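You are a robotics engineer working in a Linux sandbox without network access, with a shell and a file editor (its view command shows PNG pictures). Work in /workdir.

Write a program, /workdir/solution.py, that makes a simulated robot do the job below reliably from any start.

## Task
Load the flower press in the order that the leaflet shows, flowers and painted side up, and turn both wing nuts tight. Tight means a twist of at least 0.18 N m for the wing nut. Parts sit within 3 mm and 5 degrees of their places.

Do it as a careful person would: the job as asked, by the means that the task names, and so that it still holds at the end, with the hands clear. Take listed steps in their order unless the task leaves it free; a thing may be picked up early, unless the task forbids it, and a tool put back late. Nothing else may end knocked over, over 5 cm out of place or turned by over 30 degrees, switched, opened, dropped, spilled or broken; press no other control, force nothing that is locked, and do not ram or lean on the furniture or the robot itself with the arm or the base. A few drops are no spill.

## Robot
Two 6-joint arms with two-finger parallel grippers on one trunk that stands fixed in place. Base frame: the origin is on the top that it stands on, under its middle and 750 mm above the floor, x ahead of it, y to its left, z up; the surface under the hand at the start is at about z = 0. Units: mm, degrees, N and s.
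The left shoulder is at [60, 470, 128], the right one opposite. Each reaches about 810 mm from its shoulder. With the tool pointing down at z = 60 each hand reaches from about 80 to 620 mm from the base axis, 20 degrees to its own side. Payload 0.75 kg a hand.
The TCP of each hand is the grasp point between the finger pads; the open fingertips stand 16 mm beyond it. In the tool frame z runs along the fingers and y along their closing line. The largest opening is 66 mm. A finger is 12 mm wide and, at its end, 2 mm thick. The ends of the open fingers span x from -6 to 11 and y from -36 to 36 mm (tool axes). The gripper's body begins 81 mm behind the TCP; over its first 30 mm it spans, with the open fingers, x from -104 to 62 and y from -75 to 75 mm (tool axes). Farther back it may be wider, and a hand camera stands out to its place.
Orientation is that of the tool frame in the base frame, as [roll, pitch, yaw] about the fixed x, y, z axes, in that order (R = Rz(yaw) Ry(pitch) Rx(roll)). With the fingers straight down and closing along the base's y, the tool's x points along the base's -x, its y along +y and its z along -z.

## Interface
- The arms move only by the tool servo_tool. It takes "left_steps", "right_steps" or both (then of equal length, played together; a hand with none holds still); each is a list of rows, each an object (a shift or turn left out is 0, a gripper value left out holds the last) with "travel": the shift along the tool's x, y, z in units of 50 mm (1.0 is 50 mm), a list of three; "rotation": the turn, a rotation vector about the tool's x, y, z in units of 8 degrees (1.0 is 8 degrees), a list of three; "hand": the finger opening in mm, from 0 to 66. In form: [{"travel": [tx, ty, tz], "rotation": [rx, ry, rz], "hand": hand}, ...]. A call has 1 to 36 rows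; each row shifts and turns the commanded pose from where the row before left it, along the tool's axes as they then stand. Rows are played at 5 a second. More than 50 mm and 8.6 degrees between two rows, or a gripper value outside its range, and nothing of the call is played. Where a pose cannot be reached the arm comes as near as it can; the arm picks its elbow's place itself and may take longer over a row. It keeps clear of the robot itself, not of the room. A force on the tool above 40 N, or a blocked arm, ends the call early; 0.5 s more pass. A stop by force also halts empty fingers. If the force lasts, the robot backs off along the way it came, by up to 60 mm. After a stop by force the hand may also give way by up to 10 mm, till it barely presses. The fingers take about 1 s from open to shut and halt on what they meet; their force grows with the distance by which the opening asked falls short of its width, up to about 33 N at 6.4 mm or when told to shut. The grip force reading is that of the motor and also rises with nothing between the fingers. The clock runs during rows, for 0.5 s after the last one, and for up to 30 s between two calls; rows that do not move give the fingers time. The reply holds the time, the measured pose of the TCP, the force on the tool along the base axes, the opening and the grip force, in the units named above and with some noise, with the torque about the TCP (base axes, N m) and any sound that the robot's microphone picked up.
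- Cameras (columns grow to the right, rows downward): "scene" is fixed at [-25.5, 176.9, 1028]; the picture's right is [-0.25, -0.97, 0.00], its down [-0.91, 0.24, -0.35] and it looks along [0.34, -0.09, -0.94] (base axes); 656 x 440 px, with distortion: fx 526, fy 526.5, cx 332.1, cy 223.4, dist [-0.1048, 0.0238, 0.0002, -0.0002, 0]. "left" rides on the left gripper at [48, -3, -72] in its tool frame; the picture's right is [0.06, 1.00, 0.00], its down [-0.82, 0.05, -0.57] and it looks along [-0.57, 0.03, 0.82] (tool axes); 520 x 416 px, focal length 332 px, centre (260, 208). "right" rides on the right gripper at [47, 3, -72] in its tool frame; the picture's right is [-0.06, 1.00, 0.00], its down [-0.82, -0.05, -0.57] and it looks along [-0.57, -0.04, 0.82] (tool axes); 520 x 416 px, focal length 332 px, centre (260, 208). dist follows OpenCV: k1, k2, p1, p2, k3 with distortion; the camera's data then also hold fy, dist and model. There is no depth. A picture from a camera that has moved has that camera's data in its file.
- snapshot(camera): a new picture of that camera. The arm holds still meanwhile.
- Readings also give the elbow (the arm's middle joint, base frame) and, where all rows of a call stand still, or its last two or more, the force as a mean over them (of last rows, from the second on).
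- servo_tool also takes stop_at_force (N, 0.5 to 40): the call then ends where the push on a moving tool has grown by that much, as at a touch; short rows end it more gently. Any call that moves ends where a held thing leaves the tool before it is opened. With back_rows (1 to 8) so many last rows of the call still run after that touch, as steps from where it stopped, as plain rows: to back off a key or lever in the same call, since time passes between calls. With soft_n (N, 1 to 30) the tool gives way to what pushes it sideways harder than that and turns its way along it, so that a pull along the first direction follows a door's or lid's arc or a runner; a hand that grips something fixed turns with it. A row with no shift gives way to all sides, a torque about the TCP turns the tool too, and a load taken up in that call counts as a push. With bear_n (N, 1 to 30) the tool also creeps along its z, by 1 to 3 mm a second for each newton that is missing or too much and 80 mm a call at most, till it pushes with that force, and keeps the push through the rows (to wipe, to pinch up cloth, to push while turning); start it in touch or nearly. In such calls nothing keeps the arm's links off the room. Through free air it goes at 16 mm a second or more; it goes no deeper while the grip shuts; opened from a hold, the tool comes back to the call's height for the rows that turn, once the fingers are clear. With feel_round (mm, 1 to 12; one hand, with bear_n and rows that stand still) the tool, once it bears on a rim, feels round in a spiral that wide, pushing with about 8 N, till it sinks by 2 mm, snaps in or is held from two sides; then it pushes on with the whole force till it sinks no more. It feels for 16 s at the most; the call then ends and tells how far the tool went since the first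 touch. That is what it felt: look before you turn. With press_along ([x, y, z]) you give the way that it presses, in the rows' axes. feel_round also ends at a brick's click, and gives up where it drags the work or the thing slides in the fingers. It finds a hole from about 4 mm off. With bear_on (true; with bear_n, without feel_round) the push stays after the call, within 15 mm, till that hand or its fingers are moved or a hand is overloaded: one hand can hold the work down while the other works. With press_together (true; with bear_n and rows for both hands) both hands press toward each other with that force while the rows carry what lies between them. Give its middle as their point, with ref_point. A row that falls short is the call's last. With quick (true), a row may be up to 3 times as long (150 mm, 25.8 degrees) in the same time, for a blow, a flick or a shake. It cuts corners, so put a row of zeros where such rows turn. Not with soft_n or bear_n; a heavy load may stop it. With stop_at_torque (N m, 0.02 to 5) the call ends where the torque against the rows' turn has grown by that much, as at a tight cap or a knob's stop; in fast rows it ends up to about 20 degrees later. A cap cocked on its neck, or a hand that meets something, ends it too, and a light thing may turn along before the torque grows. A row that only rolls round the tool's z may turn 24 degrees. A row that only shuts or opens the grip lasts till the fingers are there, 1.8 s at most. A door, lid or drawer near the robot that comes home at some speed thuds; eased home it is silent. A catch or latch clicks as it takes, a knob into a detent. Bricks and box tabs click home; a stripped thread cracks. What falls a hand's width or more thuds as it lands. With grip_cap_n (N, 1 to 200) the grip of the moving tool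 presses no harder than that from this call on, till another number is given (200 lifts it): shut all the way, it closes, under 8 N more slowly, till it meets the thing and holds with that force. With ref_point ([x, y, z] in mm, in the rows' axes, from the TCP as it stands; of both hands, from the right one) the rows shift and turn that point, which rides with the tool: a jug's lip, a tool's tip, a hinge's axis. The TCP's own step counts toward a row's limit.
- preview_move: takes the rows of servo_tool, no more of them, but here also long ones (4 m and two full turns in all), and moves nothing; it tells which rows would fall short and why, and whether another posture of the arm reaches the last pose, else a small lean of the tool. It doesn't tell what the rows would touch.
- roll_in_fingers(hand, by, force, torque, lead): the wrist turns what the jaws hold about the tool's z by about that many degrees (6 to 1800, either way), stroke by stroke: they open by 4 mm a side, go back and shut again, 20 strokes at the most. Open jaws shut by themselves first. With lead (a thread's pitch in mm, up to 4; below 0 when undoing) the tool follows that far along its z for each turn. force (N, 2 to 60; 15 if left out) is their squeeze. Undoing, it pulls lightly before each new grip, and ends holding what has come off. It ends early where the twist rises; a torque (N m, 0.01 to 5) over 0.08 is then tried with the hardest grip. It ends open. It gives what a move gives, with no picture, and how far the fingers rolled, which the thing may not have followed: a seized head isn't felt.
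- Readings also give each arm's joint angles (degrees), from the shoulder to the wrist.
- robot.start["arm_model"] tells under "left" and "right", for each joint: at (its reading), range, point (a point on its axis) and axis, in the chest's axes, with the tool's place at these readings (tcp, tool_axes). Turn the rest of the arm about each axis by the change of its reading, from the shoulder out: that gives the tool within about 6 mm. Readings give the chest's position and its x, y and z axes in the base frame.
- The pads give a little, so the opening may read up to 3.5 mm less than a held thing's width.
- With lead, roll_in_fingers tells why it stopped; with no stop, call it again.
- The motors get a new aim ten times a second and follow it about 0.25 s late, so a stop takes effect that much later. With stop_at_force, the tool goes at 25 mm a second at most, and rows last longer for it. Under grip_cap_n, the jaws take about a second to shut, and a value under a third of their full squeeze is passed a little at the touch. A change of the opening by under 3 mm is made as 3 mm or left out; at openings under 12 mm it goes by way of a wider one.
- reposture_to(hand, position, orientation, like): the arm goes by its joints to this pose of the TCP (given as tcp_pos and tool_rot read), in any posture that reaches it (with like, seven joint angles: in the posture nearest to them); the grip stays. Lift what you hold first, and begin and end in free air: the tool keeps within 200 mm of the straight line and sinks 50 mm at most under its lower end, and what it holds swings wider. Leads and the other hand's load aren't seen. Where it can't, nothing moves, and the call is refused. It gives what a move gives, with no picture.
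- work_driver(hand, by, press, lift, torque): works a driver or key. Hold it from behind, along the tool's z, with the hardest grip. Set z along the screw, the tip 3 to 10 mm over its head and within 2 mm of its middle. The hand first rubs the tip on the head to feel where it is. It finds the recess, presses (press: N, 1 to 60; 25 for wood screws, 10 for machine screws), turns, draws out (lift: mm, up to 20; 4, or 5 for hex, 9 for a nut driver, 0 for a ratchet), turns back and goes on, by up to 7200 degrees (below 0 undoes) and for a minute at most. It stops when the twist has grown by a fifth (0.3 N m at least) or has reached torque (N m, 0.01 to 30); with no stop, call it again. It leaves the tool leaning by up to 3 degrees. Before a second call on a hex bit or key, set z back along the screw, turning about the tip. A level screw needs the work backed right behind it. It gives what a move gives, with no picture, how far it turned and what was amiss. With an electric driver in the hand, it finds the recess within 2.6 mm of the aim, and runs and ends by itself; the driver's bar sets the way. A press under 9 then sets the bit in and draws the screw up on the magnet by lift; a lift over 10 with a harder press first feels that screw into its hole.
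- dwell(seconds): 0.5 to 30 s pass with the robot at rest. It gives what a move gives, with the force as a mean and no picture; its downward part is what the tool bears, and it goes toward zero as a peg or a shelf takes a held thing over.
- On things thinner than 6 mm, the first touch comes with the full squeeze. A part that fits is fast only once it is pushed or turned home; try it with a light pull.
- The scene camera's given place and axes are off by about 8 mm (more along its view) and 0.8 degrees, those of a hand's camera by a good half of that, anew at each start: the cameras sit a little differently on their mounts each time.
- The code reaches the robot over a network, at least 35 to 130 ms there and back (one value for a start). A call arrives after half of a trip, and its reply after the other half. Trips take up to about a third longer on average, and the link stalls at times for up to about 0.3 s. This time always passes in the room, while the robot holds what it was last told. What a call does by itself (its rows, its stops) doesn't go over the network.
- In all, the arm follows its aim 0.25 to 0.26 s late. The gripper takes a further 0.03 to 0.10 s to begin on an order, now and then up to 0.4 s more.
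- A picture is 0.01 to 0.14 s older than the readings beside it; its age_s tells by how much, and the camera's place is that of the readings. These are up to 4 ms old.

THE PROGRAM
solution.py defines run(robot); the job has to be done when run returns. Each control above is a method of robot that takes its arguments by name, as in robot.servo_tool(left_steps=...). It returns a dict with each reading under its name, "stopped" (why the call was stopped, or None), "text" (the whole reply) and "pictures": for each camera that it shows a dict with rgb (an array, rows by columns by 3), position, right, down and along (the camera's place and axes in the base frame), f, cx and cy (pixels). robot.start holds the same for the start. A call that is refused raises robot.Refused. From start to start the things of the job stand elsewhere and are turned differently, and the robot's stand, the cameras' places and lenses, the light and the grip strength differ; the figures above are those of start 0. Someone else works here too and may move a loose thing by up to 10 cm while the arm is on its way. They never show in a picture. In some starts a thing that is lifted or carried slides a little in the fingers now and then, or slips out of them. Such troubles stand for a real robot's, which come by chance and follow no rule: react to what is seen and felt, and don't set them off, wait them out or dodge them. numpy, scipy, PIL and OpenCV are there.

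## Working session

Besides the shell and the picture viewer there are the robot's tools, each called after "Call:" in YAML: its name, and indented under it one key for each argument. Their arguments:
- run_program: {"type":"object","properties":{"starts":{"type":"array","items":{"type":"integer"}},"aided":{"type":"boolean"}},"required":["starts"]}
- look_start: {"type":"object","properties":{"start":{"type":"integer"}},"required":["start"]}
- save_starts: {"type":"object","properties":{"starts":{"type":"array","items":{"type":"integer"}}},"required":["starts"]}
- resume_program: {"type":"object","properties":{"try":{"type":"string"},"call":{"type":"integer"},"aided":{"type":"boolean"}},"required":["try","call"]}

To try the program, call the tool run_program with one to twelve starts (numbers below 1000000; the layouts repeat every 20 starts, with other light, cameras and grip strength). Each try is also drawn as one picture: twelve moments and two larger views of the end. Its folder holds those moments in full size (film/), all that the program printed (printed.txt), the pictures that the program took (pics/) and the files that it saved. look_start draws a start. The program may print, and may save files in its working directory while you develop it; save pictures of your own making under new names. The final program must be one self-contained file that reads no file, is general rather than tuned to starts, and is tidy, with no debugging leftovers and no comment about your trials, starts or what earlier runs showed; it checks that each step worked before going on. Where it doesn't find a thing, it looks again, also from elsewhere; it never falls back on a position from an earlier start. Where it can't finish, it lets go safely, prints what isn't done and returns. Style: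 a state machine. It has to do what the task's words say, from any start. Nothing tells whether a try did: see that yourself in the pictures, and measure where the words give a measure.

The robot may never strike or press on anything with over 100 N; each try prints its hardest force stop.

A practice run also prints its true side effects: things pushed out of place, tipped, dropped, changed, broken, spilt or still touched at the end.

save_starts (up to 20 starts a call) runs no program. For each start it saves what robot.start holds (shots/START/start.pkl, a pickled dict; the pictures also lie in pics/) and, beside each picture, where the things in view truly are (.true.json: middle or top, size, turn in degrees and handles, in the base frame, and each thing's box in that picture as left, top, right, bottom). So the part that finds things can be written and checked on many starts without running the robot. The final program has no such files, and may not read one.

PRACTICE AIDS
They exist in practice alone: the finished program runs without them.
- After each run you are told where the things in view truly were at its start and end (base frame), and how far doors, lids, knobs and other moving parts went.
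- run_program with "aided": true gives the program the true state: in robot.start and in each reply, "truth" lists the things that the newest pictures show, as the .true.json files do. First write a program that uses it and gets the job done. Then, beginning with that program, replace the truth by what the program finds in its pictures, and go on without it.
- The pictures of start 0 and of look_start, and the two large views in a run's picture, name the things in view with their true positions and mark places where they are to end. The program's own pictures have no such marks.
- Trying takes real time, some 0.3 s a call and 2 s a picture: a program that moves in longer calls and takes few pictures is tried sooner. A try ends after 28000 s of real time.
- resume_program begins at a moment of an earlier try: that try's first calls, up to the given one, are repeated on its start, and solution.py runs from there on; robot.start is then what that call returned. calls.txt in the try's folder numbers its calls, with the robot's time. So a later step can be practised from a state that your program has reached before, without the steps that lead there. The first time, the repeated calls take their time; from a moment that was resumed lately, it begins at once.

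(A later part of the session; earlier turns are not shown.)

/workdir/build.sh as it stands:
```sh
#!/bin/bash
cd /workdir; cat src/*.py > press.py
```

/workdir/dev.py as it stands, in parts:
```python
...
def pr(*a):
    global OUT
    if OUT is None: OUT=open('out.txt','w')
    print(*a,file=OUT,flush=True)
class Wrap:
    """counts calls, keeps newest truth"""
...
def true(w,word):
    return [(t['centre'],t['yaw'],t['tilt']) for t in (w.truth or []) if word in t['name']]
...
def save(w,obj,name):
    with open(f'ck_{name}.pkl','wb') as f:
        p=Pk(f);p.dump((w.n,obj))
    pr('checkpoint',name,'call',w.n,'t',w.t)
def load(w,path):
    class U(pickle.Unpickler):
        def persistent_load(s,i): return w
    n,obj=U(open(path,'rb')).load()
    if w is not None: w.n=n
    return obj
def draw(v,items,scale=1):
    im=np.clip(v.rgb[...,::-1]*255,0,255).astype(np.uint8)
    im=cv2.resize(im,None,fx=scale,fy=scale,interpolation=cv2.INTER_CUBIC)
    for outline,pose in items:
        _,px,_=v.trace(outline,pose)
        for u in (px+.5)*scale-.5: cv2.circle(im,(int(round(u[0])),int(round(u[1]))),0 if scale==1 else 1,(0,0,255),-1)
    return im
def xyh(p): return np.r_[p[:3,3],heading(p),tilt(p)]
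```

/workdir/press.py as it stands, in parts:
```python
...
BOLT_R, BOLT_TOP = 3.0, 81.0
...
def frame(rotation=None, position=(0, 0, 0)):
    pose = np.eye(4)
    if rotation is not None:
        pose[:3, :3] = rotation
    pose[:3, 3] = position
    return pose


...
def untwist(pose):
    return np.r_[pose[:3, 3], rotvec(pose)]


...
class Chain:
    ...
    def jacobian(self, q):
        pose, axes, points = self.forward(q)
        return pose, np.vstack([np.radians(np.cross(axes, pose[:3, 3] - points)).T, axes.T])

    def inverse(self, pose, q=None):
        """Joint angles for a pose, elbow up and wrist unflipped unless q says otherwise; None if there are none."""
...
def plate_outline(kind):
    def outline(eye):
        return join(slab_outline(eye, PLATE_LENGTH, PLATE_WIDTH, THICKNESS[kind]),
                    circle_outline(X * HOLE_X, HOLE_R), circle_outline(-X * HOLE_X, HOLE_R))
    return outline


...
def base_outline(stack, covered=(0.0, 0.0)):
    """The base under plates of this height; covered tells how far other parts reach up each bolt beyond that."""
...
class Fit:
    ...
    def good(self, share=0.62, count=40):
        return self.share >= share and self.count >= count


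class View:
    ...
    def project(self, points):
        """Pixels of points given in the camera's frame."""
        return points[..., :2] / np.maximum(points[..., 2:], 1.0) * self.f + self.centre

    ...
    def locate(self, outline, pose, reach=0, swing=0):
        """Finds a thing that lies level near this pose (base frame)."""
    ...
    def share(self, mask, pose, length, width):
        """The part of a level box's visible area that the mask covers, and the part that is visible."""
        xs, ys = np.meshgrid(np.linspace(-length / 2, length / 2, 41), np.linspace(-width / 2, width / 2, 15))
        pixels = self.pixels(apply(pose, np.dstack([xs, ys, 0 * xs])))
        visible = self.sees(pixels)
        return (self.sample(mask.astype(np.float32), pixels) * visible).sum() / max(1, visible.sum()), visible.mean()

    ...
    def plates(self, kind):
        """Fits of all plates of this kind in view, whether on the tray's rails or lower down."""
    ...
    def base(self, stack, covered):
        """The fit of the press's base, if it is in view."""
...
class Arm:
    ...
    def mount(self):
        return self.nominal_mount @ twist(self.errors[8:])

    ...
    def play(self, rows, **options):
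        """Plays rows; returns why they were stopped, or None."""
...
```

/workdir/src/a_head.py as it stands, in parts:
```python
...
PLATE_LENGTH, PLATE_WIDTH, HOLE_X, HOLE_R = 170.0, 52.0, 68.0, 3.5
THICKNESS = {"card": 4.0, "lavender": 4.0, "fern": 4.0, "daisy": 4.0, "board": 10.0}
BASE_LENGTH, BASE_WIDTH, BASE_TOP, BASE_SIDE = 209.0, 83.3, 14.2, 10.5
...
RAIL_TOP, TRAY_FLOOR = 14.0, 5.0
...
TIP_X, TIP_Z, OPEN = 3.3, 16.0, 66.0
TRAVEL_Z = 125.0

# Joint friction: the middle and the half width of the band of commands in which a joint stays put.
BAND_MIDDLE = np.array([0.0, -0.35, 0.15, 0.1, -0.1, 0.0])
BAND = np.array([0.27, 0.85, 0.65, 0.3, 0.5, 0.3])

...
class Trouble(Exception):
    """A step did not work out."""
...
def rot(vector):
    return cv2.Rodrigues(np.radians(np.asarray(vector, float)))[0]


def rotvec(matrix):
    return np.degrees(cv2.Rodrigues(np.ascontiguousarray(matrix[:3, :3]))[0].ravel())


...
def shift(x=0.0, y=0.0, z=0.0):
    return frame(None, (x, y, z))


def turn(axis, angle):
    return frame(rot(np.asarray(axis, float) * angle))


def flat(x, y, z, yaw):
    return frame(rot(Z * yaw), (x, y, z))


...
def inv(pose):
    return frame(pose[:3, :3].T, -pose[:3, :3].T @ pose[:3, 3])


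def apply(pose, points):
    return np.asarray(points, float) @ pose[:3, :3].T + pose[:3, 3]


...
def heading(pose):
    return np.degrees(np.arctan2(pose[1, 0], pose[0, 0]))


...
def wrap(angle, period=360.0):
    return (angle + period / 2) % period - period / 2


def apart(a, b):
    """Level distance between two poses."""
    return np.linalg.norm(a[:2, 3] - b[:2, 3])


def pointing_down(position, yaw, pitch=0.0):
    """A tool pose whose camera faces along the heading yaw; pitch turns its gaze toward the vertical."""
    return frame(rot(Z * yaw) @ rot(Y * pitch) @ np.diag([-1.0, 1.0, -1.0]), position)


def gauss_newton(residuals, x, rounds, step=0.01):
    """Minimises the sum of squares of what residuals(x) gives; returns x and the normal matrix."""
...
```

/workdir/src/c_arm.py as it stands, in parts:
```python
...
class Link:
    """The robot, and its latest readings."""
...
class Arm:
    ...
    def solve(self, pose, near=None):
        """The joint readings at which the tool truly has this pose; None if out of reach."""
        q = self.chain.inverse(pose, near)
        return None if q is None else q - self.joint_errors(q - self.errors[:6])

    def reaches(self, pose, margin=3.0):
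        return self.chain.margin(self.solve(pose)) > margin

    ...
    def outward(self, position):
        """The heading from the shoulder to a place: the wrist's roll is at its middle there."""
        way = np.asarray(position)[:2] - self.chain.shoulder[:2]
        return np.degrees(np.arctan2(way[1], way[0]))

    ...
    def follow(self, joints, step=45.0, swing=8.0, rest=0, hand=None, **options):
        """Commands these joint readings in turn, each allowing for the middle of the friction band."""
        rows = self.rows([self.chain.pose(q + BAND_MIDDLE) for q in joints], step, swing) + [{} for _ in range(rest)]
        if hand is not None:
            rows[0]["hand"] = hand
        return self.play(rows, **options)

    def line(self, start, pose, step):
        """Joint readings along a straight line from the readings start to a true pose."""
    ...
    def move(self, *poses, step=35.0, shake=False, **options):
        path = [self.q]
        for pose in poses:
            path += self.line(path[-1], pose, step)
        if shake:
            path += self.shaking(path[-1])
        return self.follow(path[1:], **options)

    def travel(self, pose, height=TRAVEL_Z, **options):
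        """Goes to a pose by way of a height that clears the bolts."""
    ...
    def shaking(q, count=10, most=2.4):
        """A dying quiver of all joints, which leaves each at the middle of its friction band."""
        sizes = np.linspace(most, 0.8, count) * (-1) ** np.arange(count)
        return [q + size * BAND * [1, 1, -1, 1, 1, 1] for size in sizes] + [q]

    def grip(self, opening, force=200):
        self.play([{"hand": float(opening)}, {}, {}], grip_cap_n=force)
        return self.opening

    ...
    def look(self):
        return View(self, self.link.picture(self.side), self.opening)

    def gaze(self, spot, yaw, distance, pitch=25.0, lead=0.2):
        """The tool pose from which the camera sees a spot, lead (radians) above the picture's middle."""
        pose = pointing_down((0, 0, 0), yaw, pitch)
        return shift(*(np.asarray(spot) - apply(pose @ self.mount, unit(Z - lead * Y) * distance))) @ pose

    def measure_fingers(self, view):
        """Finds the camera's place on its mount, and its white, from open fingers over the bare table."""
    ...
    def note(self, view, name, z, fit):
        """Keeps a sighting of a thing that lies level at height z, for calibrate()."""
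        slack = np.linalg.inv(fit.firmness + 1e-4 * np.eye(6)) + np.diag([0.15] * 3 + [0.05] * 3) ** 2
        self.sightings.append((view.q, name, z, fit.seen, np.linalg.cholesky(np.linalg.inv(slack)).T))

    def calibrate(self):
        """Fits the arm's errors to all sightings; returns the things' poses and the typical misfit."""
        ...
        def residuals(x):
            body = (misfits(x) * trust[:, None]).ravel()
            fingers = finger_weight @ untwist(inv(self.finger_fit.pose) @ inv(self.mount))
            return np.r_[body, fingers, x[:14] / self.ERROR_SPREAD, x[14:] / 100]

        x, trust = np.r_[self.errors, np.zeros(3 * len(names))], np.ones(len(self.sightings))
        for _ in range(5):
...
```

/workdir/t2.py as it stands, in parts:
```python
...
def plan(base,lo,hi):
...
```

```bash
cd /workdir && python3 - <<'EOF'
import re
s=open('src/c_arm.py').read()
s=s.replace("""            return np.r_[body, fingers, x[:14] / self.ERROR_SPREAD, x[14:] / 100]

        x, trust""","""            return np.r_[body, fingers, (x[:14] - usual) / self.ERROR_SPREAD, x[14:] / 100]

        usual = np.r_[self.errors[0], np.zeros(13)]
        x, trust""")
s=s.replace("""    def grip(self""","""    def settle(self, pose, tolerance=(0.3, 1.0, 0.2), rounds=4):
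        \"\"\"Comes to rest at a pose in free air, within a tolerance across, along the vertical and in angle.\"\"\"
        goal, bias = self.solve(pose), np.zeros(6)
        path = self.line(self.q, pose, 20.0)
        for _ in range(rounds):
            if self.follow(path + self.shaking(goal + bias), rest=1):
                raise Trouble(f"the {self.side} arm was stopped")
            way, about = (self.pose - pose)[:3, 3], rotvec(self.pose @ inv(pose))
            if (np.array([np.linalg.norm(way[:2]), abs(way[2]), abs(about[2])]) < tolerance).all():
                return True
            path, bias = [], bias + 0.7 * (goal - self.q)
        return False

    def grip(self""")
open('src/c_arm.py','w').write(s)
s=open('src/a_head.py').read()
s=s.replace("""def apart(a, b):""","""def levelled(pose, z, near):
    \"\"\"A pose laid level at height z, and turned by half a turn if that brings its heading closer to near.\"\"\"
    return flat(*pose[:2, 3], z, near + wrap(heading(pose) - near, 180))


def apart(a, b):""")
s=s.replace("""TRAVEL_Z = 125.0
""","""TRAVEL_Z = 125.0

# Both hands reach both bolts from straight above only while the base lies along x at this place.
WORK_X, BASE_GYRATION = 270.0, 105.0
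""")
open('src/a_head.py','w').write(s)
EOF
cat > src/d_hand.py <<'EOF'

# ---------------------------------------------------------------- what a hand knows

class Hand(Arm):
    """An arm and the poses of the plates as its own camera has found them."""

    def __init__(self, link, side, kinds):
        super().__init__(link, side)
        self.kinds, self.things = kinds, {}

    def park(self):
        spot = (200, self.sign * 300, 200)
        if np.linalg.norm(self.pose[:3, 3] - spot) > 30:
            self.travel(pointing_down(spot, self.outward(spot)))

    def find_fingers(self):
        for x, y in ((150, 170), (110, 200), (130, 140), (180, 120)):
            self.travel(pointing_down((x, self.sign * y, 130), 0, 20), hand=OPEN, rest=2)
            if self.measure_fingers(self.look()):
                return
        raise Trouble(f"the {self.side} camera does not see its fingers")

    def view_from(self, spot, yaw, distance, pitch=20.0, lean=0.0):
        """Looks at a spot, more aslant than asked if the reach requires it; None if even that fails."""
        spot = np.asarray(spot, float)
        for less in range(0, 41, 5):
            pose = self.gaze(spot, yaw, distance, pitch - less)
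            pose = shift(*spot) @ turn(rot(Z * yaw) @ X, lean) @ shift(*-spot) @ pose
            if self.reaches(pose, 8):
                self.travel(pose, rest=2)
                return self.look()
        return None

    def take_stock(self, view, search):
        """Notes the plates on the tray in a view, and calibrates the arm on them."""
        if search:
            found = [(kind, fit) for kind in self.kinds for fit in view.plates(kind) if fit.pose[0, 3] < 520]
        else:
            found = [(kind, view.locate(plate_outline(kind), pose, 8, 4)) for (kind, _), pose in self.things.items()
                     if view.share(view.free, pose, PLATE_LENGTH, PLATE_WIDTH)[1] > 0.6]
        for kind, fit in found:
            if fit.good(0.7, 50):
                name = next((name for name, pose in self.things.items() if name[0] == kind
                             and apart(pose, fit.pose) < 35), (kind, len(self.sightings)))
                self.note(view, name, RAIL_TOP + THICKNESS[kind], fit)
        if self.sightings:
            self.things = self.calibrate()[0]
            self.doubt = max(1.0, 15 / len({id(sighting[0]) for sighting in self.sightings}) ** 1.5)

    def survey(self):
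        self.find_fingers()
        tray = np.array([340.0, self.sign * 275, 15])
        views = [(0, 340, 25, 0), (-60, 290, 20, 8), (60, 290, 20, -8), (120, 250, 5, 8), (0, 250, 0, 0), (-120, 250, 5, -8)]
        for count, (swing, distance, pitch, lean) in enumerate(views):
            view = self.view_from(tray, self.outward(tray) + swing, distance, pitch, lean)
            if view:
                self.take_stock(view, search=count < 3)

    def swivelled(self, angle):
        """The move that a turn of the whole arm about its first joint gives to all it has seen."""
        foot = self.chain.points[0]
        return shift(*foot) @ turn(self.chain.axes[0], angle) @ shift(*-foot)
EOF
cat > src/e_job.py <<'EOF'

# ---------------------------------------------------------------- the job

def trailing(base, end, targets, steps=12):
    """The ways (x, y, heading) that the base takes when one bolt is dragged straight to each of the targets."""
    lever = end * HOLE_X
    bolt = apply(base, X * lever)[:2]
    step, yaw, path = (targets - bolt) / steps, np.full(len(targets), np.radians(heading(base))), []
    for count in range(1, steps + 1):
        yaw = yaw + (np.cos(yaw) * step[:, 1] - np.sin(yaw) * step[:, 0]) * lever / (BASE_GYRATION ** 2 + lever ** 2)
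        path.append(np.c_[bolt + count * step - lever * np.c_[np.cos(yaw), np.sin(yaw)], np.degrees(yaw)])
    return np.array(path)


class Job:
    def __init__(self, robot):
        self.link = Link(robot)
        self.left = Hand(self.link, "left", ["card"])
        self.right = Hand(self.link, "right", ["lavender", "fern", "daisy", "board"])
        self.hands = [self.left, self.right]
        self.base = self.home = None
        self.stack, self.covered = 0.0, [0.0, 0.0]

    def use(self, hand):
        """Clears the middle of the table for this hand."""
        other = self.right if hand is self.left else self.left
        if other.sign * other.pose[1, 3] < 200:
            other.park()
        return hand

    # The base

    def base_in(self, view, search=True):
        """Finds the base in a view and keeps its pose; returns the fit, or None."""
        outline, fit = base_outline(self.stack, self.covered), None
        if view and self.base is not None:
            fit = view.locate(outline, self.base, 10, 6)
        if view and not (fit and fit.good(0.7)):
            fit = view.base(self.stack, self.covered) if search else None
        if fit:
            self.base = levelled(fit.pose, BASE_TOP, 0.0 if self.base is None else heading(self.base))
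        return fit

    def find_base(self, hand):
        self.use(hand)
        spots = [(315, 0, 0), (315, -70, 30), (315, 70, -30), (230, 0, -50), (400, 0, 0)]
        for x, y, swing in ([] if self.base is None else [(*self.base[:2, 3], 0)]) + spots:
            if self.base_in(hand.view_from((x, y, 15), hand.outward((x, y)) + swing, 310)):
                return self.base
        raise Trouble("the base is not to be seen")

    def align_arms(self, seen):
        """Turns each arm's picture of the table about its first joint till both agree on the base."""
        def residuals(angles):
            a, b = (hand.swivelled(angle) @ pose for hand, angle, pose in zip(self.hands, angles, seen))
            return np.r_[(a - b)[:2, 3], wrap(heading(a) - heading(b), 180) / 0.3, angles / 2]

        for hand, angle, pose in zip(self.hands, gauss_newton(residuals, np.zeros(2), 2)[0], seen):
            hand.errors[0] += angle
            hand.things = {name: hand.swivelled(angle) @ place for name, place in hand.things.items()}
            self.base = levelled(hand.swivelled(angle) @ pose, BASE_TOP, heading(self.base))

    def survey(self):
        seen = []
        for hand in self.hands:
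            self.use(hand).survey()
            seen.append(self.find_base(hand))
        self.align_arms(seen)
        self.lane = [hand.sign * min(hand.sign * pose[1, 3] - 105 for pose in hand.things.values()) for hand in self.hands]

    def plan_drag(self):
        """The hand, the bolt and the base's way that bring it nearest to the work place, clear of the trays."""
        grid, plans = np.arange(-120, 121, 4.0), []
        for hand, end in itertools.product(self.hands, (1, -1)):
            bolt, shoulder = apply(self.base, X * end * HOLE_X)[:2], hand.chain.shoulder[:2]
            if np.linalg.norm(bolt - shoulder) < 565:
                targets = bolt + np.array([(x, y) for x in grid for y in grid])
                path = trailing(self.base, end, targets[np.linalg.norm(targets - shoulder, axis=1) < 560])
                x, y, yaw = path.transpose(2, 0, 1)
                half = BASE_LENGTH / 2 * abs(np.sin(np.radians(yaw))) + BASE_WIDTH / 2 * abs(np.cos(np.radians(yaw)))
                over = np.maximum(y + half - self.lane[0], self.lane[1] - y + half).clip(0) + (WORK_X - 40 - x).clip(0)
                cost = ((x[-1] - WORK_X) ** 2 + y[-1] ** 2 + (1.7 * wrap(yaw[-1], 180)) ** 2
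                        + (20 * (over - over[0].min()).clip(0).max(0)) ** 2 + 0.01 * np.linalg.norm(bolt - shoulder))
                plans.append((cost.min(), hand, end, path[:, cost.argmin()]))
        if not plans:
            raise Trouble("the base is out of reach")
        return min(plans, key=lambda plan: plan[0])[1:]

    def base_at_work(self, slack=1.0):
        return apart(self.base, shift(WORK_X)) < 13 * slack and abs(wrap(heading(self.base), 180)) < 9 * slack

    def drag_base(self):
        hand, end, path = self.plan_drag()
        self.use(hand)
        bolt = apply(self.base, [end * HOLE_X, 0, self.stack + self.covered[end < 0] + TIP_Z + 6])
        grasp = pointing_down(bolt, hand.outward(bolt)) @ shift(-TIP_X)
        hand.travel(grasp, step=25, hand=40.0)
        if hand.grip(0) > 2:
            hand.move(*(flat(x, y, BASE_TOP, yaw) @ inv(self.base) @ grasp for x, y, yaw in path), step=12)
            self.base = flat(*path[-1, :2], BASE_TOP, path[-1, 2])
        hand.grip(40)
        hand.travel(shift(z=TRAVEL_Z - hand.pose[2, 3]) @ hand.pose, hand=OPEN)
        self.find_base(hand)

    def study_base(self):
        """Calibrates both arms on the base where it lies."""
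        seen = []
        for hand in self.hands:
            self.use(hand)
            name, yaw = ("base", len(hand.sightings)), wrap(heading(self.base), 180)
            for swing, distance, pitch, lean in ((180, 240, 15, 0), (90, 240, 20, 0), (45, 230, 5, -8), (0, 250, 20, 8),
                                                 (0, 215, 0, -8)):
                view = hand.view_from(self.base[:3, 3], yaw - hand.sign * swing, distance, pitch, hand.sign * lean)
                fit = self.base_in(view, search=False)
                if fit:
                    hand.note(view, name, BASE_TOP, fit)
            seen.append(hand.calibrate()[0].get(name, self.base))
        self.align_arms(seen)
EOF
cat > solution.py <<'EOF'
import sys; sys.path.insert(0,'/workdir')
from dev import *
def run(robot):
    w=Wrap(robot); J=Job(w)
    J.survey(); pr('base',xyh(J.base),true(w,'base'),J.lane,w.t)
    for i in range(7):
        if J.base_at_work(): break
        pr('plan',J.plan_drag()[2][-1]); J.drag_base(); pr('base',xyh(J.base),true(w,'base'),w.t)
    J.study_base(); pr('base',xyh(J.base),true(w,'base'),w.t)
    for h in J.hands:
        pl,m=h.calibrate(); pr(h.side,m,h.errors,[xyh(p) for n,p in pl.items() if n[0]=='base'],len(h.sightings))
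    save(w,J,'ready')
EOF
./build.sh
```

```text
(no output)
```

Call:
run_program:
  starts: [3,13]
  aided: true

```text
start 3: the program ran to its end; ended at 172 s after 85 calls; force stops 0; side effects: none; picture: runs/009_start3/film.png
truly, at the start (base frame, mm): flower press base middle [294.0, -68.0, 41.0], turned 74.0 degrees; corrugated card middle [245.0, 220.0, 16.0], turned -89.0 degrees; lavender blotter middle [395.0, -320.0, 16.0], turned -91.0 degrees; corrugated card middle [319.0, 220.0, 16.0], turned -90.0 degrees; fern blotter middle [245.0, -320.0, 16.0], turned -90.0 degrees; corrugated card middle [395.0, 220.0, 16.0], turned -91.0 degrees; daisy blotter middle [319.0, -320.0, 16.0], turned -89.0 degrees; corrugated card middle [469.0, 220.0, 16.0], turned -92.0 degrees; painted top board middle [469.0, -320.0, 19.0], turned -90.0 degrees; bobbin spacer middle [465.0, 400.0, 7.0], turned -47.0 degrees; washer middle [247.0, -450.0, 15.0], turned -90.0 degrees; bobbin spacer middle [386.0, 370.0, 12.0], turned -90.0 degrees; washer middle [302.0, -450.0, 15.0], turned -90.0 degrees; wing nut middle [340.0, -445.0, 12.0], turned 135.0 degrees; wing nut middle [533.0, -335.0, 6.0], turned 9.0 degrees; blotter tray middle [357.0, -355.0, 9.0], turned -90.0 degrees
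truly, at the end (base frame, mm): flower press base middle [278.0, -5.0, 41.0], turned 9.0 degrees; corrugated card middle [245.0, 220.0, 16.0], turned -89.0 degrees; lavender blotter middle [395.0, -320.0, 16.0], turned -91.0 degrees; corrugated card middle [319.0, 220.0, 16.0], turned -90.0 degrees; fern blotter middle [245.0, -320.0, 16.0], turned -90.0 degrees; corrugated card middle [395.0, 220.0, 16.0], turned -91.0 degrees; daisy blotter middle [319.0, -320.0, 16.0], turned -89.0 degrees; corrugated card middle [469.0, 220.0, 16.0], turned -92.0 degrees; painted top board middle [469.0, -320.0, 19.0], turned -90.0 degrees; bobbin spacer middle [465.0, 400.0, 7.0], turned -47.0 degrees; washer middle [247.0, -450.0, 15.0], turned -90.0 degrees; bobbin spacer middle [386.0, 370.0, 12.0], turned -90.0 degrees; washer middle [302.0, -450.0, 15.0], turned -90.0 degrees; wing nut middle [340.0, -445.0, 12.0], turned 135.0 degrees; wing nut middle [533.0, -335.0, 6.0], turned 9.0 degrees; card tray middle [357.0, 255.0, 7.0], turned -90.0 degrees

start 13: the program ran to its end; ended at 155 s after 77 calls; force stops 0; side effects: none; picture: runs/009_start13/film.png
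truly, at the start (base frame, mm): flower press base middle [339.0, 128.0, 41.0], turned 20.0 degrees; corrugated card middle [245.0, 320.0, 16.0], turned -89.0 degrees; lavender blotter middle [395.0, -220.0, 16.0], turned -91.0 degrees; corrugated card middle [319.0, 320.0, 16.0], turned -89.0 degrees; fern blotter middle [245.0, -220.0, 16.0], turned -90.0 degrees; corrugated card middle [395.0, 320.0, 16.0], turned -91.0 degrees; daisy blotter middle [319.0, -220.0, 16.0], turned -89.0 degrees; corrugated card middle [469.0, 320.0, 16.0], turned -91.0 degrees; painted top board middle [469.0, -220.0, 19.0], turned -90.0 degrees; bobbin spacer middle [297.0, 450.0, 12.0], turned -90.0 degrees; washer middle [247.0, -350.0, 15.0], turned -90.0 degrees; bobbin spacer middle [374.0, 500.0, 7.0], turned -114.0 degrees; washer middle [302.0, -350.0, 15.0], turned -90.0 degrees; wing nut middle [396.0, -340.0, 12.0], turned -171.0 degrees; wing nut middle [607.0, -357.0, 6.0], turned -57.0 degrees; blotter tray middle [357.0, -255.0, 9.0], turned -90.0 degrees
truly, at the end (base frame, mm): flower press base middle [277.0, 6.0, 41.0], turned 4.0 degrees; corrugated card middle [245.0, 320.0, 16.0], turned -89.0 degrees; lavender blotter middle [395.0, -220.0, 16.0], turned -91.0 degrees; corrugated card middle [319.0, 320.0, 16.0], turned -89.0 degrees; fern blotter middle [245.0, -220.0, 16.0], turned -90.0 degrees; corrugated card middle [395.0, 320.0, 16.0], turned -91.0 degrees; daisy blotter middle [319.0, -220.0, 16.0], turned -89.0 degrees; corrugated card middle [469.0, 320.0, 16.0], turned -91.0 degrees; painted top board middle [469.0, -220.0, 19.0], turned -90.0 degrees; bobbin spacer middle [297.0, 450.0, 12.0], turned -90.0 degrees; washer middle [247.0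, -350.0, 15.0], turned -90.0 degrees; washer middle [302.0, -350.0, 15.0], turned -90.0 degrees; wing nut middle [396.0, -340.0, 12.0], turned -171.0 degrees; wing nut middle [607.0, -357.0, 6.0], turned -57.0 degrees; card tray middle [357.0, 355.0, 7.0], turned -90.0 degrees; blotter tray middle [357.0, -255.0, 9.0], turned -90.0 degrees
```

```bash
cd /workdir; cat runs/009_start3/out.txt runs/009_start13/out.txt
```

```text
base [290.89 -68.1   14.2   73.31   0.  ] [([294.0, -68.0, 41.0], 74.0, 0)] [np.float64(113.32736628925579), np.float64(-214.96696203362882)] 74.2
plan [233.75  12.42  42.18]
base [235.34   7.34  14.2   42.29   0.  ] [([238.0, 8.0, 41.0], 43.0, 0)] 87.2
plan [283.96 -19.54  24.9 ]
base [275.96 -16.14  14.2   23.29   0.  ] [([279.0, -16.0, 41.0], 24.0, 0)] 103.8
plan [267.78  12.17  12.92]
base [272.06  10.24  14.2   15.74   0.  ] [([275.0, 10.0, 41.0], 16.0, 0)] 119.7
plan [270.34  -9.88   8.94]
base [275.32  -5.26  14.2    8.46   0.  ] [([278.0, -5.0, 41.0], 9.0, 0)] 136.8
base [275.76  -4.95  14.2    8.82   0.  ] [([278.0, -5.0, 41.0], 9.0, 0)] 171.5
left 2.1402856022406183 [ 0.52  0.05  0.09 -1.06 -0.01 -0.2  -0.28  0.06 -0.52 -3.88  3.56 -0.63  0.05 -0.01] [array([275.77,  -5.34,  14.2 ,   8.95,   0.  ])] 27
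right 2.6834066143771445 [-0.71  0.24 -0.15  1.26  1.78  0.89  0.11  0.16 -2.19 -2.81 -9.97  0.2  -0.24 -0.28] [array([275.77,  -4.95,  14.2 ,   8.82,   0.  ])] 24
checkpoint ready call 85 t 171.5
base [336.77 125.37  14.2   19.86   0.  ] [([339.0, 128.0, 41.0], 20.0, 0)] [np.float64(211.88805262963967), np.float64(-116.72887610833152)] 76.2
plan [265.23  36.76  -7.  ]
base [268.89  40.59  14.2   -2.73   0.  ] [([269.0, 44.0, 41.0], -2.0, 0)] 93.4
plan [268.27   9.53   8.2 ]
base [271.02  16.73  14.2    8.68   0.  ] [([271.0, 19.0, 41.0], 9.0, 0)] 106.7
plan [270.27  -3.07   1.75]
base [275.91   3.4   14.2    3.78   0.  ] [([277.0, 6.0, 41.0], 4.0, 0)] 120.4
base [274.28   4.42  14.2    3.24   0.  ] [([277.0, 6.0, 41.0], 4.0, 0)] 154.5
left 2.0899475562585312 [-0.27  0.15 -0.15  1.85  0.06 -1.32 -0.39 -0.05  5.06  3.55 -1.93 -0.04  0.02  0.29] [array([274.28,   2.83,  14.2 ,   3.77,   0.  ])] 23
right 2.098738504191166 [ 0.29 -0.04  0.19 -1.04  0.36 -1.55 -0.33  0.11 -0.56  0.17 10.36 -0.23  0.02  0.25] [array([274.29,   4.42,  14.2 ,   3.23,   0.  ])] 24
checkpoint ready call 77 t 154.5
```

```bash
cd /workdir && cat > exp1.py <<'EOF'
from dev import *
def pick(w,J,h,name,force=15,prot=4):
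    kind=name[0]; p=h.things[name]; top=p[2,3]
    yaw=-h.sign*90+wrap(heading(p)+h.sign*90,180); p=flat(*p[:3,3],yaw)
    v=h.view_from(p[:3,3],yaw,200,20)
    f=v.locate(plate_outline(kind),p,8,6); pr('plate',xyh(f.pose),f.share,f.count)
    p=levelled(f.pose,top,yaw)
    g=pointing_down(p[:3,3]+Z*(TIP_Z-THICKNESS[kind]-prot),heading(p))@shift(-TIP_X)
    h.move(shift(z=25)@g,step=25)
    t=w.t; ok=h.settle(g,(1,1.2,.6),3); pr('settle',ok,w.t-t,untwist(inv(g)@h.pose))
    rel=inv(h.pose)@p
    pr('grip',h.grip(0,force),J.link.reply[h.side+'_finger_force'],untwist(inv(g)@h.pose))
    h.move(shift(z=TRAVEL_Z-g[2,3])@g,rest=2)
    return rel
def in_hand(h,v,kind,rel,spread=(3,.7,2,.7,2,.7)):
    prior=inv(h.mount)@rel
    f=v.fit(plate_outline(kind),prior,spread,(12,8,5,3,2,2))
    return h.mount@f.pose,f
def rd(rel): return np.r_[rel[:3,3],rotvec(np.diag([-1.,1,-1])@rel[:3,:3])]
EOF
cat > solution.py <<'EOF'
import sys; sys.path.insert(0,'/workdir')
from exp1 import *
def run(robot):
    w=Wrap(robot); J=load(w,'/workdir/runs/009_start3/ck_ready.pkl')
    h=J.use(J.left)
    name=min(h.things,key=lambda n:h.things[n][0,3])
    rel=pick(w,J,h,name); pr('expected',rd(rel))
    rel=frame(np.diag([-1.,1,-1]),[rel[0,3],0,rel[2,3]])
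    v=h.look(); rel,f=in_hand(h,v,'card',rel); pr('in hand',rd(rel),f.share,f.count,h.opening); ims=[draw(v,[(plate_outline('card'),f.pose)])]
    b=levelled(J.base,BASE_TOP,0)
    above=shift(z=BOLT_TOP-BASE_TOP+4+12)@b
    for dy in (45,0,-45):
        h.travel(above@shift(y=dy)@inv(rel),height=110,rest=2)
        v=h.look(); r2,f=in_hand(h,v,'card',rel); pr('in hand',rd(r2),f.share,f.count)
        pts=v.project(apply(f.pose,[[87,28,0],[-87,28,0],[-87,-28,0],[87,-28,0]]))
        m=np.zeros(v.free.shape,np.uint8);cv2.fillPoly(m,[np.round(pts).astype(np.int32)],1)
        it=[(plate_outline('card'),f.pose)]
        im=draw(v,it)
        v.free&=m==0
        fb=v.locate(base_outline(0),b); pr('base',xyh(fb.pose),fb.share,fb.count,xyh(b))
        ims.append(np.minimum(im,draw(v,[(base_outline(0),fb.seen)])) if hasattr(fb,'seen') else im)
    cv2.imwrite('o.png',np.vstack([np.hstack(ims[:2]),np.hstack(ims[2:])]))
    save(w,(J,rel),'held')
EOF
```

```text
(no output)
```

Call:
resume_program:
  try: "009_start3"
  call: 85
  aided: true

```text
start 3: the program ran to its end; ended at 195 s after 15 calls; force stops 0; side effects: press card is still touched; picture: runs/010_start3/film.png
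truly, at the start (base frame, mm): flower press base middle [294.0, -68.0, 41.0], turned 74.0 degrees; corrugated card middle [245.0, 220.0, 16.0], turned -89.0 degrees; lavender blotter middle [395.0, -320.0, 16.0], turned -91.0 degrees; corrugated card middle [319.0, 220.0, 16.0], turned -90.0 degrees; fern blotter middle [245.0, -320.0, 16.0], turned -90.0 degrees; corrugated card middle [395.0, 220.0, 16.0], turned -91.0 degrees; daisy blotter middle [319.0, -320.0, 16.0], turned -89.0 degrees; corrugated card middle [469.0, 220.0, 16.0], turned -92.0 degrees; painted top board middle [469.0, -320.0, 19.0], turned -90.0 degrees; bobbin spacer middle [465.0, 400.0, 7.0], turned -47.0 degrees; washer middle [247.0, -450.0, 15.0], turned -90.0 degrees; bobbin spacer middle [386.0, 370.0, 12.0], turned -90.0 degrees; washer middle [302.0, -450.0, 15.0], turned -90.0 degrees; wing nut middle [340.0, -445.0, 12.0], turned 135.0 degrees; wing nut middle [533.0, -335.0, 6.0], turned 9.0 degrees; blotter tray middle [357.0, -355.0, 9.0], turned -90.0 degrees
truly, at the end (base frame, mm): flower press base middle [278.0, -5.0, 41.0], turned 9.0 degrees; corrugated card middle [286.0, -48.0, 97.0], turned 9.0 degrees; lavender blotter middle [395.0, -320.0, 16.0], turned -91.0 degrees; corrugated card middle [319.0, 220.0, 16.0], turned -90.0 degrees; fern blotter middle [245.0, -320.0, 16.0], turned -90.0 degrees; corrugated card middle [395.0, 220.0, 16.0], turned -91.0 degrees; daisy blotter middle [319.0, -320.0, 16.0], turned -89.0 degrees; corrugated card middle [469.0, 220.0, 16.0], turned -92.0 degrees; painted top board middle [469.0, -320.0, 19.0], turned -90.0 degrees; bobbin spacer middle [465.0, 400.0, 7.0], turned -47.0 degrees; bobbin spacer middle [386.0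, 370.0, 12.0], turned -90.0 degrees; washer middle [302.0, -450.0, 15.0], turned -90.0 degrees; wing nut middle [340.0, -445.0, 12.0], turned 135.0 degrees; wing nut middle [533.0, -335.0, 6.0], turned 9.0 degrees; blotter tray middle [357.0, -355.0, 9.0], turned -90.0 degrees; card tray middle [357.0, 255.0, 7.0], turned -90.0 degrees
```

```bash
cd /workdir; d=$(ls -d runs/* | tail -1); echo $d; cat $d/out.txt; cp $d/o.png v/m.png
```

```text
runs/010_start3
plate [243.5  219.73  17.8  -88.29   0.04] 0.968 121
settle True 6.5 [-0.36  0.19  0.16 -0.   -0.36 -0.28]
grip 51.3 15.8 [-0.36  0.19  0.16 -0.   -0.36 -0.28]
expected [ 3.71 -0.17  7.82 -0.    0.36 -0.28]
in hand [ 4.1  -0.3   8.61  0.04  0.51 -0.19] 0.8658536585365854 71 51.3
in hand [ 3.71 -0.42 11.23  0.07  0.72  0.21] 0.8433734939759037 70
base [274.83  -5.38  14.18   9.04   0.07] 1.0 33 [275.76  -4.95  14.2    8.82   0.  ]
in hand [ 3.9  -0.34 11.49  0.09  0.47  0.09] 0.9146341463414634 75
base [275.76  -4.95  14.2    8.82   0.  ] 0.0 0 [275.76  -4.95  14.2    8.82   0.  ]
in hand [ 1.12 -0.32 11.51  0.03  0.38  0.07] 0.6987951807228916 58
base [275.05  -6.03  14.1    9.07   0.09] 0.8863636363636364 39 [275.76  -4.95  14.2    8.82   0.  ]
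checkpoint held call 100 t 195.0
```

View /workdir/v/m.png

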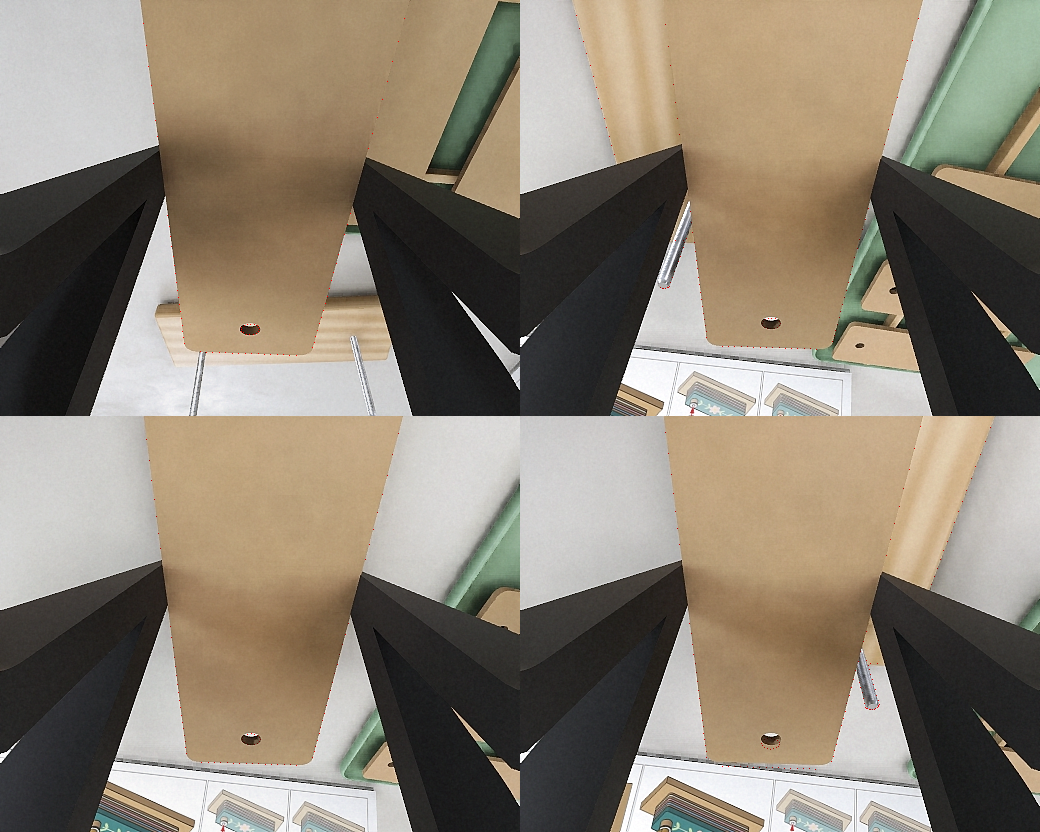

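```bash
cd /workdir && cat >> exp1.py <<'EOF'
def in_hand2(h,v,kind,rel):
    prior=inv(h.mount)@rel
    f=v.fit(plate_outline(kind),prior,(2,.7,3,.7,2,.7),(5,4,3,2,2))
    return h.mount@f.pose,f
def remeasure(w,J,h,kind,rel,b,verbose=False):
    bs=[]
    for dy in (50,-50):
        above=shift(z=BOLT_TOP-BASE_TOP+THICKNESS[kind]+16)@b
        h.move(above@shift(y=dy)@inv(rel),rest=2)
        v=h.look(); rel,f=in_hand2(h,v,kind,rel)
        pts=v.project(apply(f.pose,[[87,28,0],[-87,28,0],[-87,-28,0],[87,-28,0]]))
        m=np.zeros(v.free.shape,np.uint8);cv2.fillPoly(m,[np.round(pts).astype(np.int32)],1)
        v.free&=m==0
        fb=v.locate(base_outline(J.stack),b); bs.append(xyh(fb.pose))
        if verbose: pr('   in hand',rd(rel),round(f.share,2),'base',xyh(fb.pose),fb.count)
    m=np.mean(bs,0)
    return rel,flat(m[0],m[1],BASE_TOP,m[3])
EOF
cat > solution.py <<'EOF'
import sys; sys.path.insert(0,'/workdir')
from exp1 import *
def run(robot):
    w=Wrap(robot); J,rel=load(w,'/workdir/runs/010_start3/ck_held.pkl')
    h=J.left; b=levelled(J.base,BASE_TOP,0); rel[2,3]=11.4;rel[0,3]=3.8
    for off in [(0,0),(0,0),(1,0),(-1,0),(0,1),(0,-1),(2,0),(-2,0),(0,2),(0,-2)]:
        rel,b=remeasure(w,J,h,'card',rel,b,True)
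        tips=shift(z=BOLT_TOP-BASE_TOP+4)@b
        t=w.t; ok=h.settle(shift(z=3)@tips@shift(*off)@inv(rel),(.25,1,.15))
        pr(off,'settle',ok,round(w.t-t,1),untwist(inv(tips)@h.pose@rel))
        q=h.chain.inverse(h.aim,h.q)-BAND_MIDDLE
        _,jac=h.chain.jacobian(q); d=np.zeros(6); d[1]=-1/jac[2,1]
        for dz in (8,11,14,18):
            s=h.follow([q+d*dz],rest=1); pr('      ',dz,s,untwist(inv(tips)@h.pose@rel),J.link.reply['left_wrist_force'])
        h.look(); pr('   true',true(w,'base'),[c for c in true(w,'card') if c[0][2]>40])
        h.follow([q+d*10,q,q-d*12],step=5)
EOF
```

```text
(no output)
```

Call:
resume_program:
  try: "010_start3"
  call: 100
  aided: true

```text
start 3: the program ran to its end; ended at 429 s after 140 calls; force stops 0; side effects: none; picture: runs/011_start3/film.png
truly, at the start (base frame, mm): flower press base middle [294.0, -68.0, 41.0], turned 74.0 degrees; corrugated card middle [245.0, 220.0, 16.0], turned -89.0 degrees; lavender blotter middle [395.0, -320.0, 16.0], turned -91.0 degrees; corrugated card middle [319.0, 220.0, 16.0], turned -90.0 degrees; fern blotter middle [245.0, -320.0, 16.0], turned -90.0 degrees; corrugated card middle [395.0, 220.0, 16.0], turned -91.0 degrees; daisy blotter middle [319.0, -320.0, 16.0], turned -89.0 degrees; corrugated card middle [469.0, 220.0, 16.0], turned -92.0 degrees; painted top board middle [469.0, -320.0, 19.0], turned -90.0 degrees; bobbin spacer middle [465.0, 400.0, 7.0], turned -47.0 degrees; washer middle [247.0, -450.0, 15.0], turned -90.0 degrees; bobbin spacer middle [386.0, 370.0, 12.0], turned -90.0 degrees; washer middle [302.0, -450.0, 15.0], turned -90.0 degrees; wing nut middle [340.0, -445.0, 12.0], turned 135.0 degrees; wing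 nut middle [533.0, -335.0, 6.0], turned 9.0 degrees; blotter tray middle [357.0, -355.0, 9.0], turned -90.0 degrees
truly, at the end (base frame, mm): flower press base middle [278.0, -5.0, 41.0], turned 9.0 degrees; corrugated card middle [274.0, 28.0, 18.0], turned 10.0 degrees; lavender blotter middle [395.0, -320.0, 16.0], turned -91.0 degrees; corrugated card middle [319.0, 220.0, 16.0], turned -90.0 degrees; fern blotter middle [245.0, -320.0, 16.0], turned -90.0 degrees; corrugated card middle [395.0, 220.0, 16.0], turned -91.0 degrees; daisy blotter middle [319.0, -320.0, 16.0], turned -89.0 degrees; corrugated card middle [469.0, 220.0, 16.0], turned -92.0 degrees; painted top board middle [469.0, -320.0, 19.0], turned -90.0 degrees; bobbin spacer middle [465.0, 400.0, 7.0], turned -47.0 degrees; bobbin spacer middle [386.0, 370.0, 12.0], turned -90.0 degrees; washer middle [302.0, -450.0, 15.0], turned -90.0 degrees; wing nut middle [340.0, -445.0, 12.0], turned 135.0 degrees; wing nut middle [533.0, -335.0, 6.0], turned 9.0 degrees; blotter tray middle [357.0, -355.0, 9.0], turned -90.0 degrees; card tray middle [357.0, 255.0, 7.0], turned -90.0 degrees
```

```bash
cd /workdir; d=$(ls -d runs/* | tail -1); echo $d; cat $d/out.txt
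```

```text
runs/011_start3
   in hand [ 4.1  -0.35 13.17  0.07  0.42  0.13] 0.95 base [274.38  -5.45  14.26   9.08   0.02] 32
   in hand [ 3.92 -0.33 13.22  0.06  0.43  0.1 ] 0.94 base [274.64  -6.07  14.13   9.05   0.12] 45
(0, 0) settle False 13.2 [-0.74 -0.49  4.26 -0.11 -0.1   0.19]
       8 None [-0.63 -0.27  3.27  0.09  0.    0.29] [-2.3, 7.1, -0.1]
       11 None [-0.63 -0.25  1.38  0.19  0.    0.29] [-0.9, 1.5, 3.0]
       14 None [-0.48 -0.58 -0.42  0.19  0.    0.29] [-0.1, -0.1, 3.1]
       18 None [ 0.28  0.16 -6.88  0.99  0.21  0.38] [-3.2, 6.4, -0.3]
   true [([278.0, -5.0, 41.0], 9.0, 0)] [([277.0, -4.0, 78.0], 9.0, 1)]
   in hand [ 4.15 -0.34 12.85  0.27  0.09  0.1 ] 0.93 base [273.73  -5.18  14.24   9.26   0.03] 32
   in hand [ 3.95 -0.36 12.88  0.52  0.1   0.08] 0.93 base [274.56  -5.92  14.12   9.09   0.13] 45
(0, 0) settle False 13.0 [-0.    1.84  0.08  0.16 -0.02 -0.06]
       8 None [-1.26  1.41 -0.12  0.06  0.28 -0.06] [-2.6, 5.1, 0.5]
       11 None [-1.2   1.32 -1.41  0.16  0.38 -0.07] [-4.0, 9.2, 0.1]
       14 None [-1.05  1.03 -1.4   0.36  0.38 -0.06] [-2.5, 5.1, 4.3]
       18 None [-0.97  0.92 -1.4   0.36  0.38 -0.06] [-5.7, 10.6, 7.7]
   true [([278.0, -4.0, 41.0], 9.0, 0)] [([275.0, -4.0, 83.0], 9.0, 0)]
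   in hand [ 4.11 -0.34 12.53  0.39 -0.5   0.1 ] 0.91 base [273.25  -5.44  14.29   9.35   0.07] 32
   in hand [ 3.89 -0.31 12.53  0.18 -0.47  0.07] 0.9 base [274.53  -6.1   14.13   9.11   0.08] 43
(1, 0) settle False 13.0 [2.57 0.14 0.68 0.22 0.21 0.1 ]
       8 None [2.51 0.27 0.48 0.32 0.11 0.1 ] [-0.5, 1.6, -0.1]
       11 None [2.51 0.27 0.28 0.32 0.11 0.1 ] [-3.4, 7.3, -1.1]
       14 None [ 2.46 -0.03 -0.42  0.32  0.11  0.1 ] [0.1, -1.3, 3.3]
       18 None [ 2.51  0.26 -8.96  1.31  0.41  0.07] [-4.9, 11.5, -2.6]
   true [([278.0, -4.0, 41.0], 9.0, 0)] [([279.0, -4.0, 75.0], 9.0, 2)]
   in hand [ 4.05 -0.36 12.37  0.44 -0.41  0.11] 0.88 base [274.6   -5.09  14.14   9.13   0.07] 34
   in hand [ 3.91 -0.32 12.39  0.37 -0.4   0.07] 0.89 base [274.47  -6.01  14.13   9.06   0.09] 48
(-1, 0) settle False 13.1 [-2.42 -0.04  2.49  0.   -0.03 -0.17]
       8 None [-2.18 -1.02  1.69 -0.1  -0.03 -0.17] [-5.0, 10.8, -1.7]
       11 None [-2.22 -0.65  0.    0.2  -0.03 -0.17] [-2.2, 5.4, 0.3]
       14 None [-2.28 -0.82 -1.09  0.3   0.07 -0.18] [-5.2, 9.5, 0.0]
       18 None [-2.23 -0.95 -1.17  0.7   0.17 -0.17] [-3.6, 6.6, 5.2]
   true [([278.0, -4.0, 41.0], 9.0, 0)] [([275.0, -6.0, 83.0], 9.0, 1)]
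   in hand [ 4.11 -0.36 12.28  0.54 -0.85  0.11] 0.94 base [274.16  -5.17  14.18   9.22   0.03] 31
   in hand [ 3.75 -0.36 12.31  0.64 -0.81  0.09] 0.9 base [274.52  -5.77  14.15   9.05   0.11] 45
(0, 1) settle False 13.0 [-1.65  1.35 -0.83  0.28  0.17 -0.  ]
       8 None [-1.49  0.46 -0.93  0.08  0.17  0.  ] [1.4, -2.5, 2.7]
       11 None [-1.56  0.78 -1.23  0.08  0.27  0.  ] [-3.4, 6.1, 1.1]
       14 None [-1.58  0.7  -1.43  0.18  0.27  0.  ] [-5.1, 9.9, 2.5]
       18 None [-1.49  0.63 -1.42  0.38  0.27  0.  ] [-5.9, 12.8, 6.6]
   true [([278.0, -4.0, 41.0], 9.0, 0)] [([275.0, -4.0, 83.0], 9.0, 0)]
   in hand [ 4.14 -0.38 11.97  0.56 -1.29  0.12] 0.89 base [274.65  -5.1   14.2    9.17   0.02] 30
   in hand [ 4.12 -0.34 12.05  0.44 -1.32  0.08] 0.94 base [274.46  -5.85  14.12   9.14   0.13] 44
(0, -1) settle False 13.0 [ 0.17 -1.47  2.48  0.38 -0.15 -0.01]
       8 None [-0.93 -1.62  2.68  0.28  0.15 -0.01] [-4.4, 8.4, -1.7]
       11 None [-0.42 -1.6   2.48  0.28  0.15 -0.01] [-1.5, 2.1, 1.6]
       14 None [ 0.29 -0.93 -0.41  0.68  0.15 -0.03] [0.8, -2.5, 3.3]
       18 None [ 0.06 -0.12 -7.87  1.57  0.36  0.03] [-4.7, 9.4, -1.2]
   true [([278.0, -4.0, 41.0], 9.0, 0)] [([277.0, -5.0, 76.0], 9.0, 2)]
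   in hand [ 4.1  -0.37 11.82  0.55 -1.54  0.11] 0.88 base [276.31  -5.48  14.06   8.94   0.11] 30
   in hand [ 3.85 -0.38 10.79  0.55 -2.21  0.1 ] 0.06 base [274.55  -5.47  14.2    9.16   0.  ] 0
(2, 0) settle False 12.5 [3.43 0.45 0.76 0.5  0.07 0.01]
       8 None [3.2  0.28 0.86 0.5  0.07 0.01] [0.4, 0.7, 0.2]
       11 None [ 3.17 -0.03  0.36  0.4  -0.03  0.01] [-3.1, 6.4, -0.3]
       14 None [ 3.31  0.38 -1.94  0.6   0.07 -0.  ] [-1.8, 4.0, 1.4]
       18 None [ 2.58  1.89 -7.6   1.6   0.38  0.05] [-5.7, 11.2, -1.7]
   true [([278.0, -5.0, 41.0], 9.0, 0)] []
   in hand [ 3.85 -0.38 10.79  0.55 -2.21  0.1 ] 0.0 base [275.41  -5.38  14.2    9.15   0.  ] 15
   in hand [ 3.89 -0.27 10.05  0.62 -3.4   0.49] 0.33 base [275.43  -5.48  14.2    9.05   0.  ] 0
(-2, 0) settle False 13.2 [-2.51 -0.4   3.29  0.08 -0.02 -0.03]
       8 None [-1.87 -1.53  3.1   0.08 -0.12 -0.03] [-5.8, 10.3, -1.7]
       11 None [-1.9  -1.59  1.11  0.28 -0.02 -0.04] [-3.8, 7.6, 0.4]
       14 None [-1.72 -1.71 -0.28  0.38 -0.02 -0.05] [-1.9, 4.2, 1.9]
       18 None [-2.19 -1.09 -5.17  0.58  0.28 -0.07] [-3.4, 4.3, -0.2]
   true [([278.0, -5.0, 41.0], 9.0, 0)] []
   in hand [ 3.89 -0.24 10.2   0.62 -3.44  0.47] 0.03 base [275.4   -5.32  14.2    9.15   0.  ] 15
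   in hand [ 4.71  0.34  8.63  0.71 -3.61  1.06] 0.3 base [275.42  -5.43  14.2    9.1    0.  ] 0
(0, 2) settle False 13.2 [0.4  2.25 2.16 0.21 0.08 0.21]
       8 None [0.43 1.82 2.06 0.11 0.08 0.22] [-1.2, 2.1, 0.8]
       11 None [0.46 2.02 0.66 0.11 0.08 0.21] [1.0, -0.9, 3.5]
       14 None [-0.02  3.76 -5.29  1.11  0.37  0.14] [-4.9, 11.2, -1.7]
       18 None [-0.14  4.34 -9.57  1.51  0.46  0.2 ] [-4.3, 10.5, -0.9]
   true [([278.0, -5.0, 41.0], 9.0, 0)] []
   in hand [ 4.65  0.52  9.53  0.73 -3.63  1.06] 0.02 base [275.37  -5.08  14.2    9.17   0.  ] 15
   in hand [ 4.79  0.65  8.95  0.72 -4.43  1.42] 0.32 base [275.41  -5.37  14.2    9.12   0.  ] 0
(0, -2) settle False 13.0 [ 0.26 -2.62  6.58 -0.35 -0.03  0.12]
       8 None [ 0.4  -2.91  3.9  -0.15  0.06  0.1 ] [-4.4, 7.1, 1.1]
       11 None [ 0.63 -2.6   0.42  0.15  0.16  0.07] [-3.6, 6.0, -0.5]
       14 None [ 0.53 -3.2  -0.87  0.15  0.16  0.07] [-0.9, 4.4, 0.7]
       18 None [ 0.13 -1.59 -6.92  1.05  0.44  0.09] [-6.7, 11.2, -2.2]
   true [([278.0, -5.0, 41.0], 9.0, 0)] []
```

```bash
cd /workdir
cat > solution.py <<'EOF'
import sys; sys.path.insert(0,'/workdir')
from exp1 import *
def run(robot):
    w=Wrap(robot); J=load(w,'/workdir/runs/009_start3/ck_ready.pkl')
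    h=J.use(J.left)
    g=pointing_down((275,-5,110),5)
    h.travel(shift(z=30)@g)
    def lag(): return h.chain.inverse(h.aim,h.q)-h.q
    for step in (2,4,8):
      for k in range(5):
        gg=shift(*np.random.uniform(-2,2,3))@g
        q0=h.solve(shift(z=26)@gg)+[.9,0,0,1.5,0,1.5]; q1=h.solve(shift(z=12)@gg); q2=h.solve(gg)
        h.follow([q0,q0],step=20)
        h.follow([q1,q2],step=step,swing=.6)
        e1=(h.pose-gg)[:3,3];l1=lag()
        h.play([{},{},{}])
        pr(step,e1,l1,(h.pose-gg)[:3,3]-e1)
EOF
```

```text
(no output)
```

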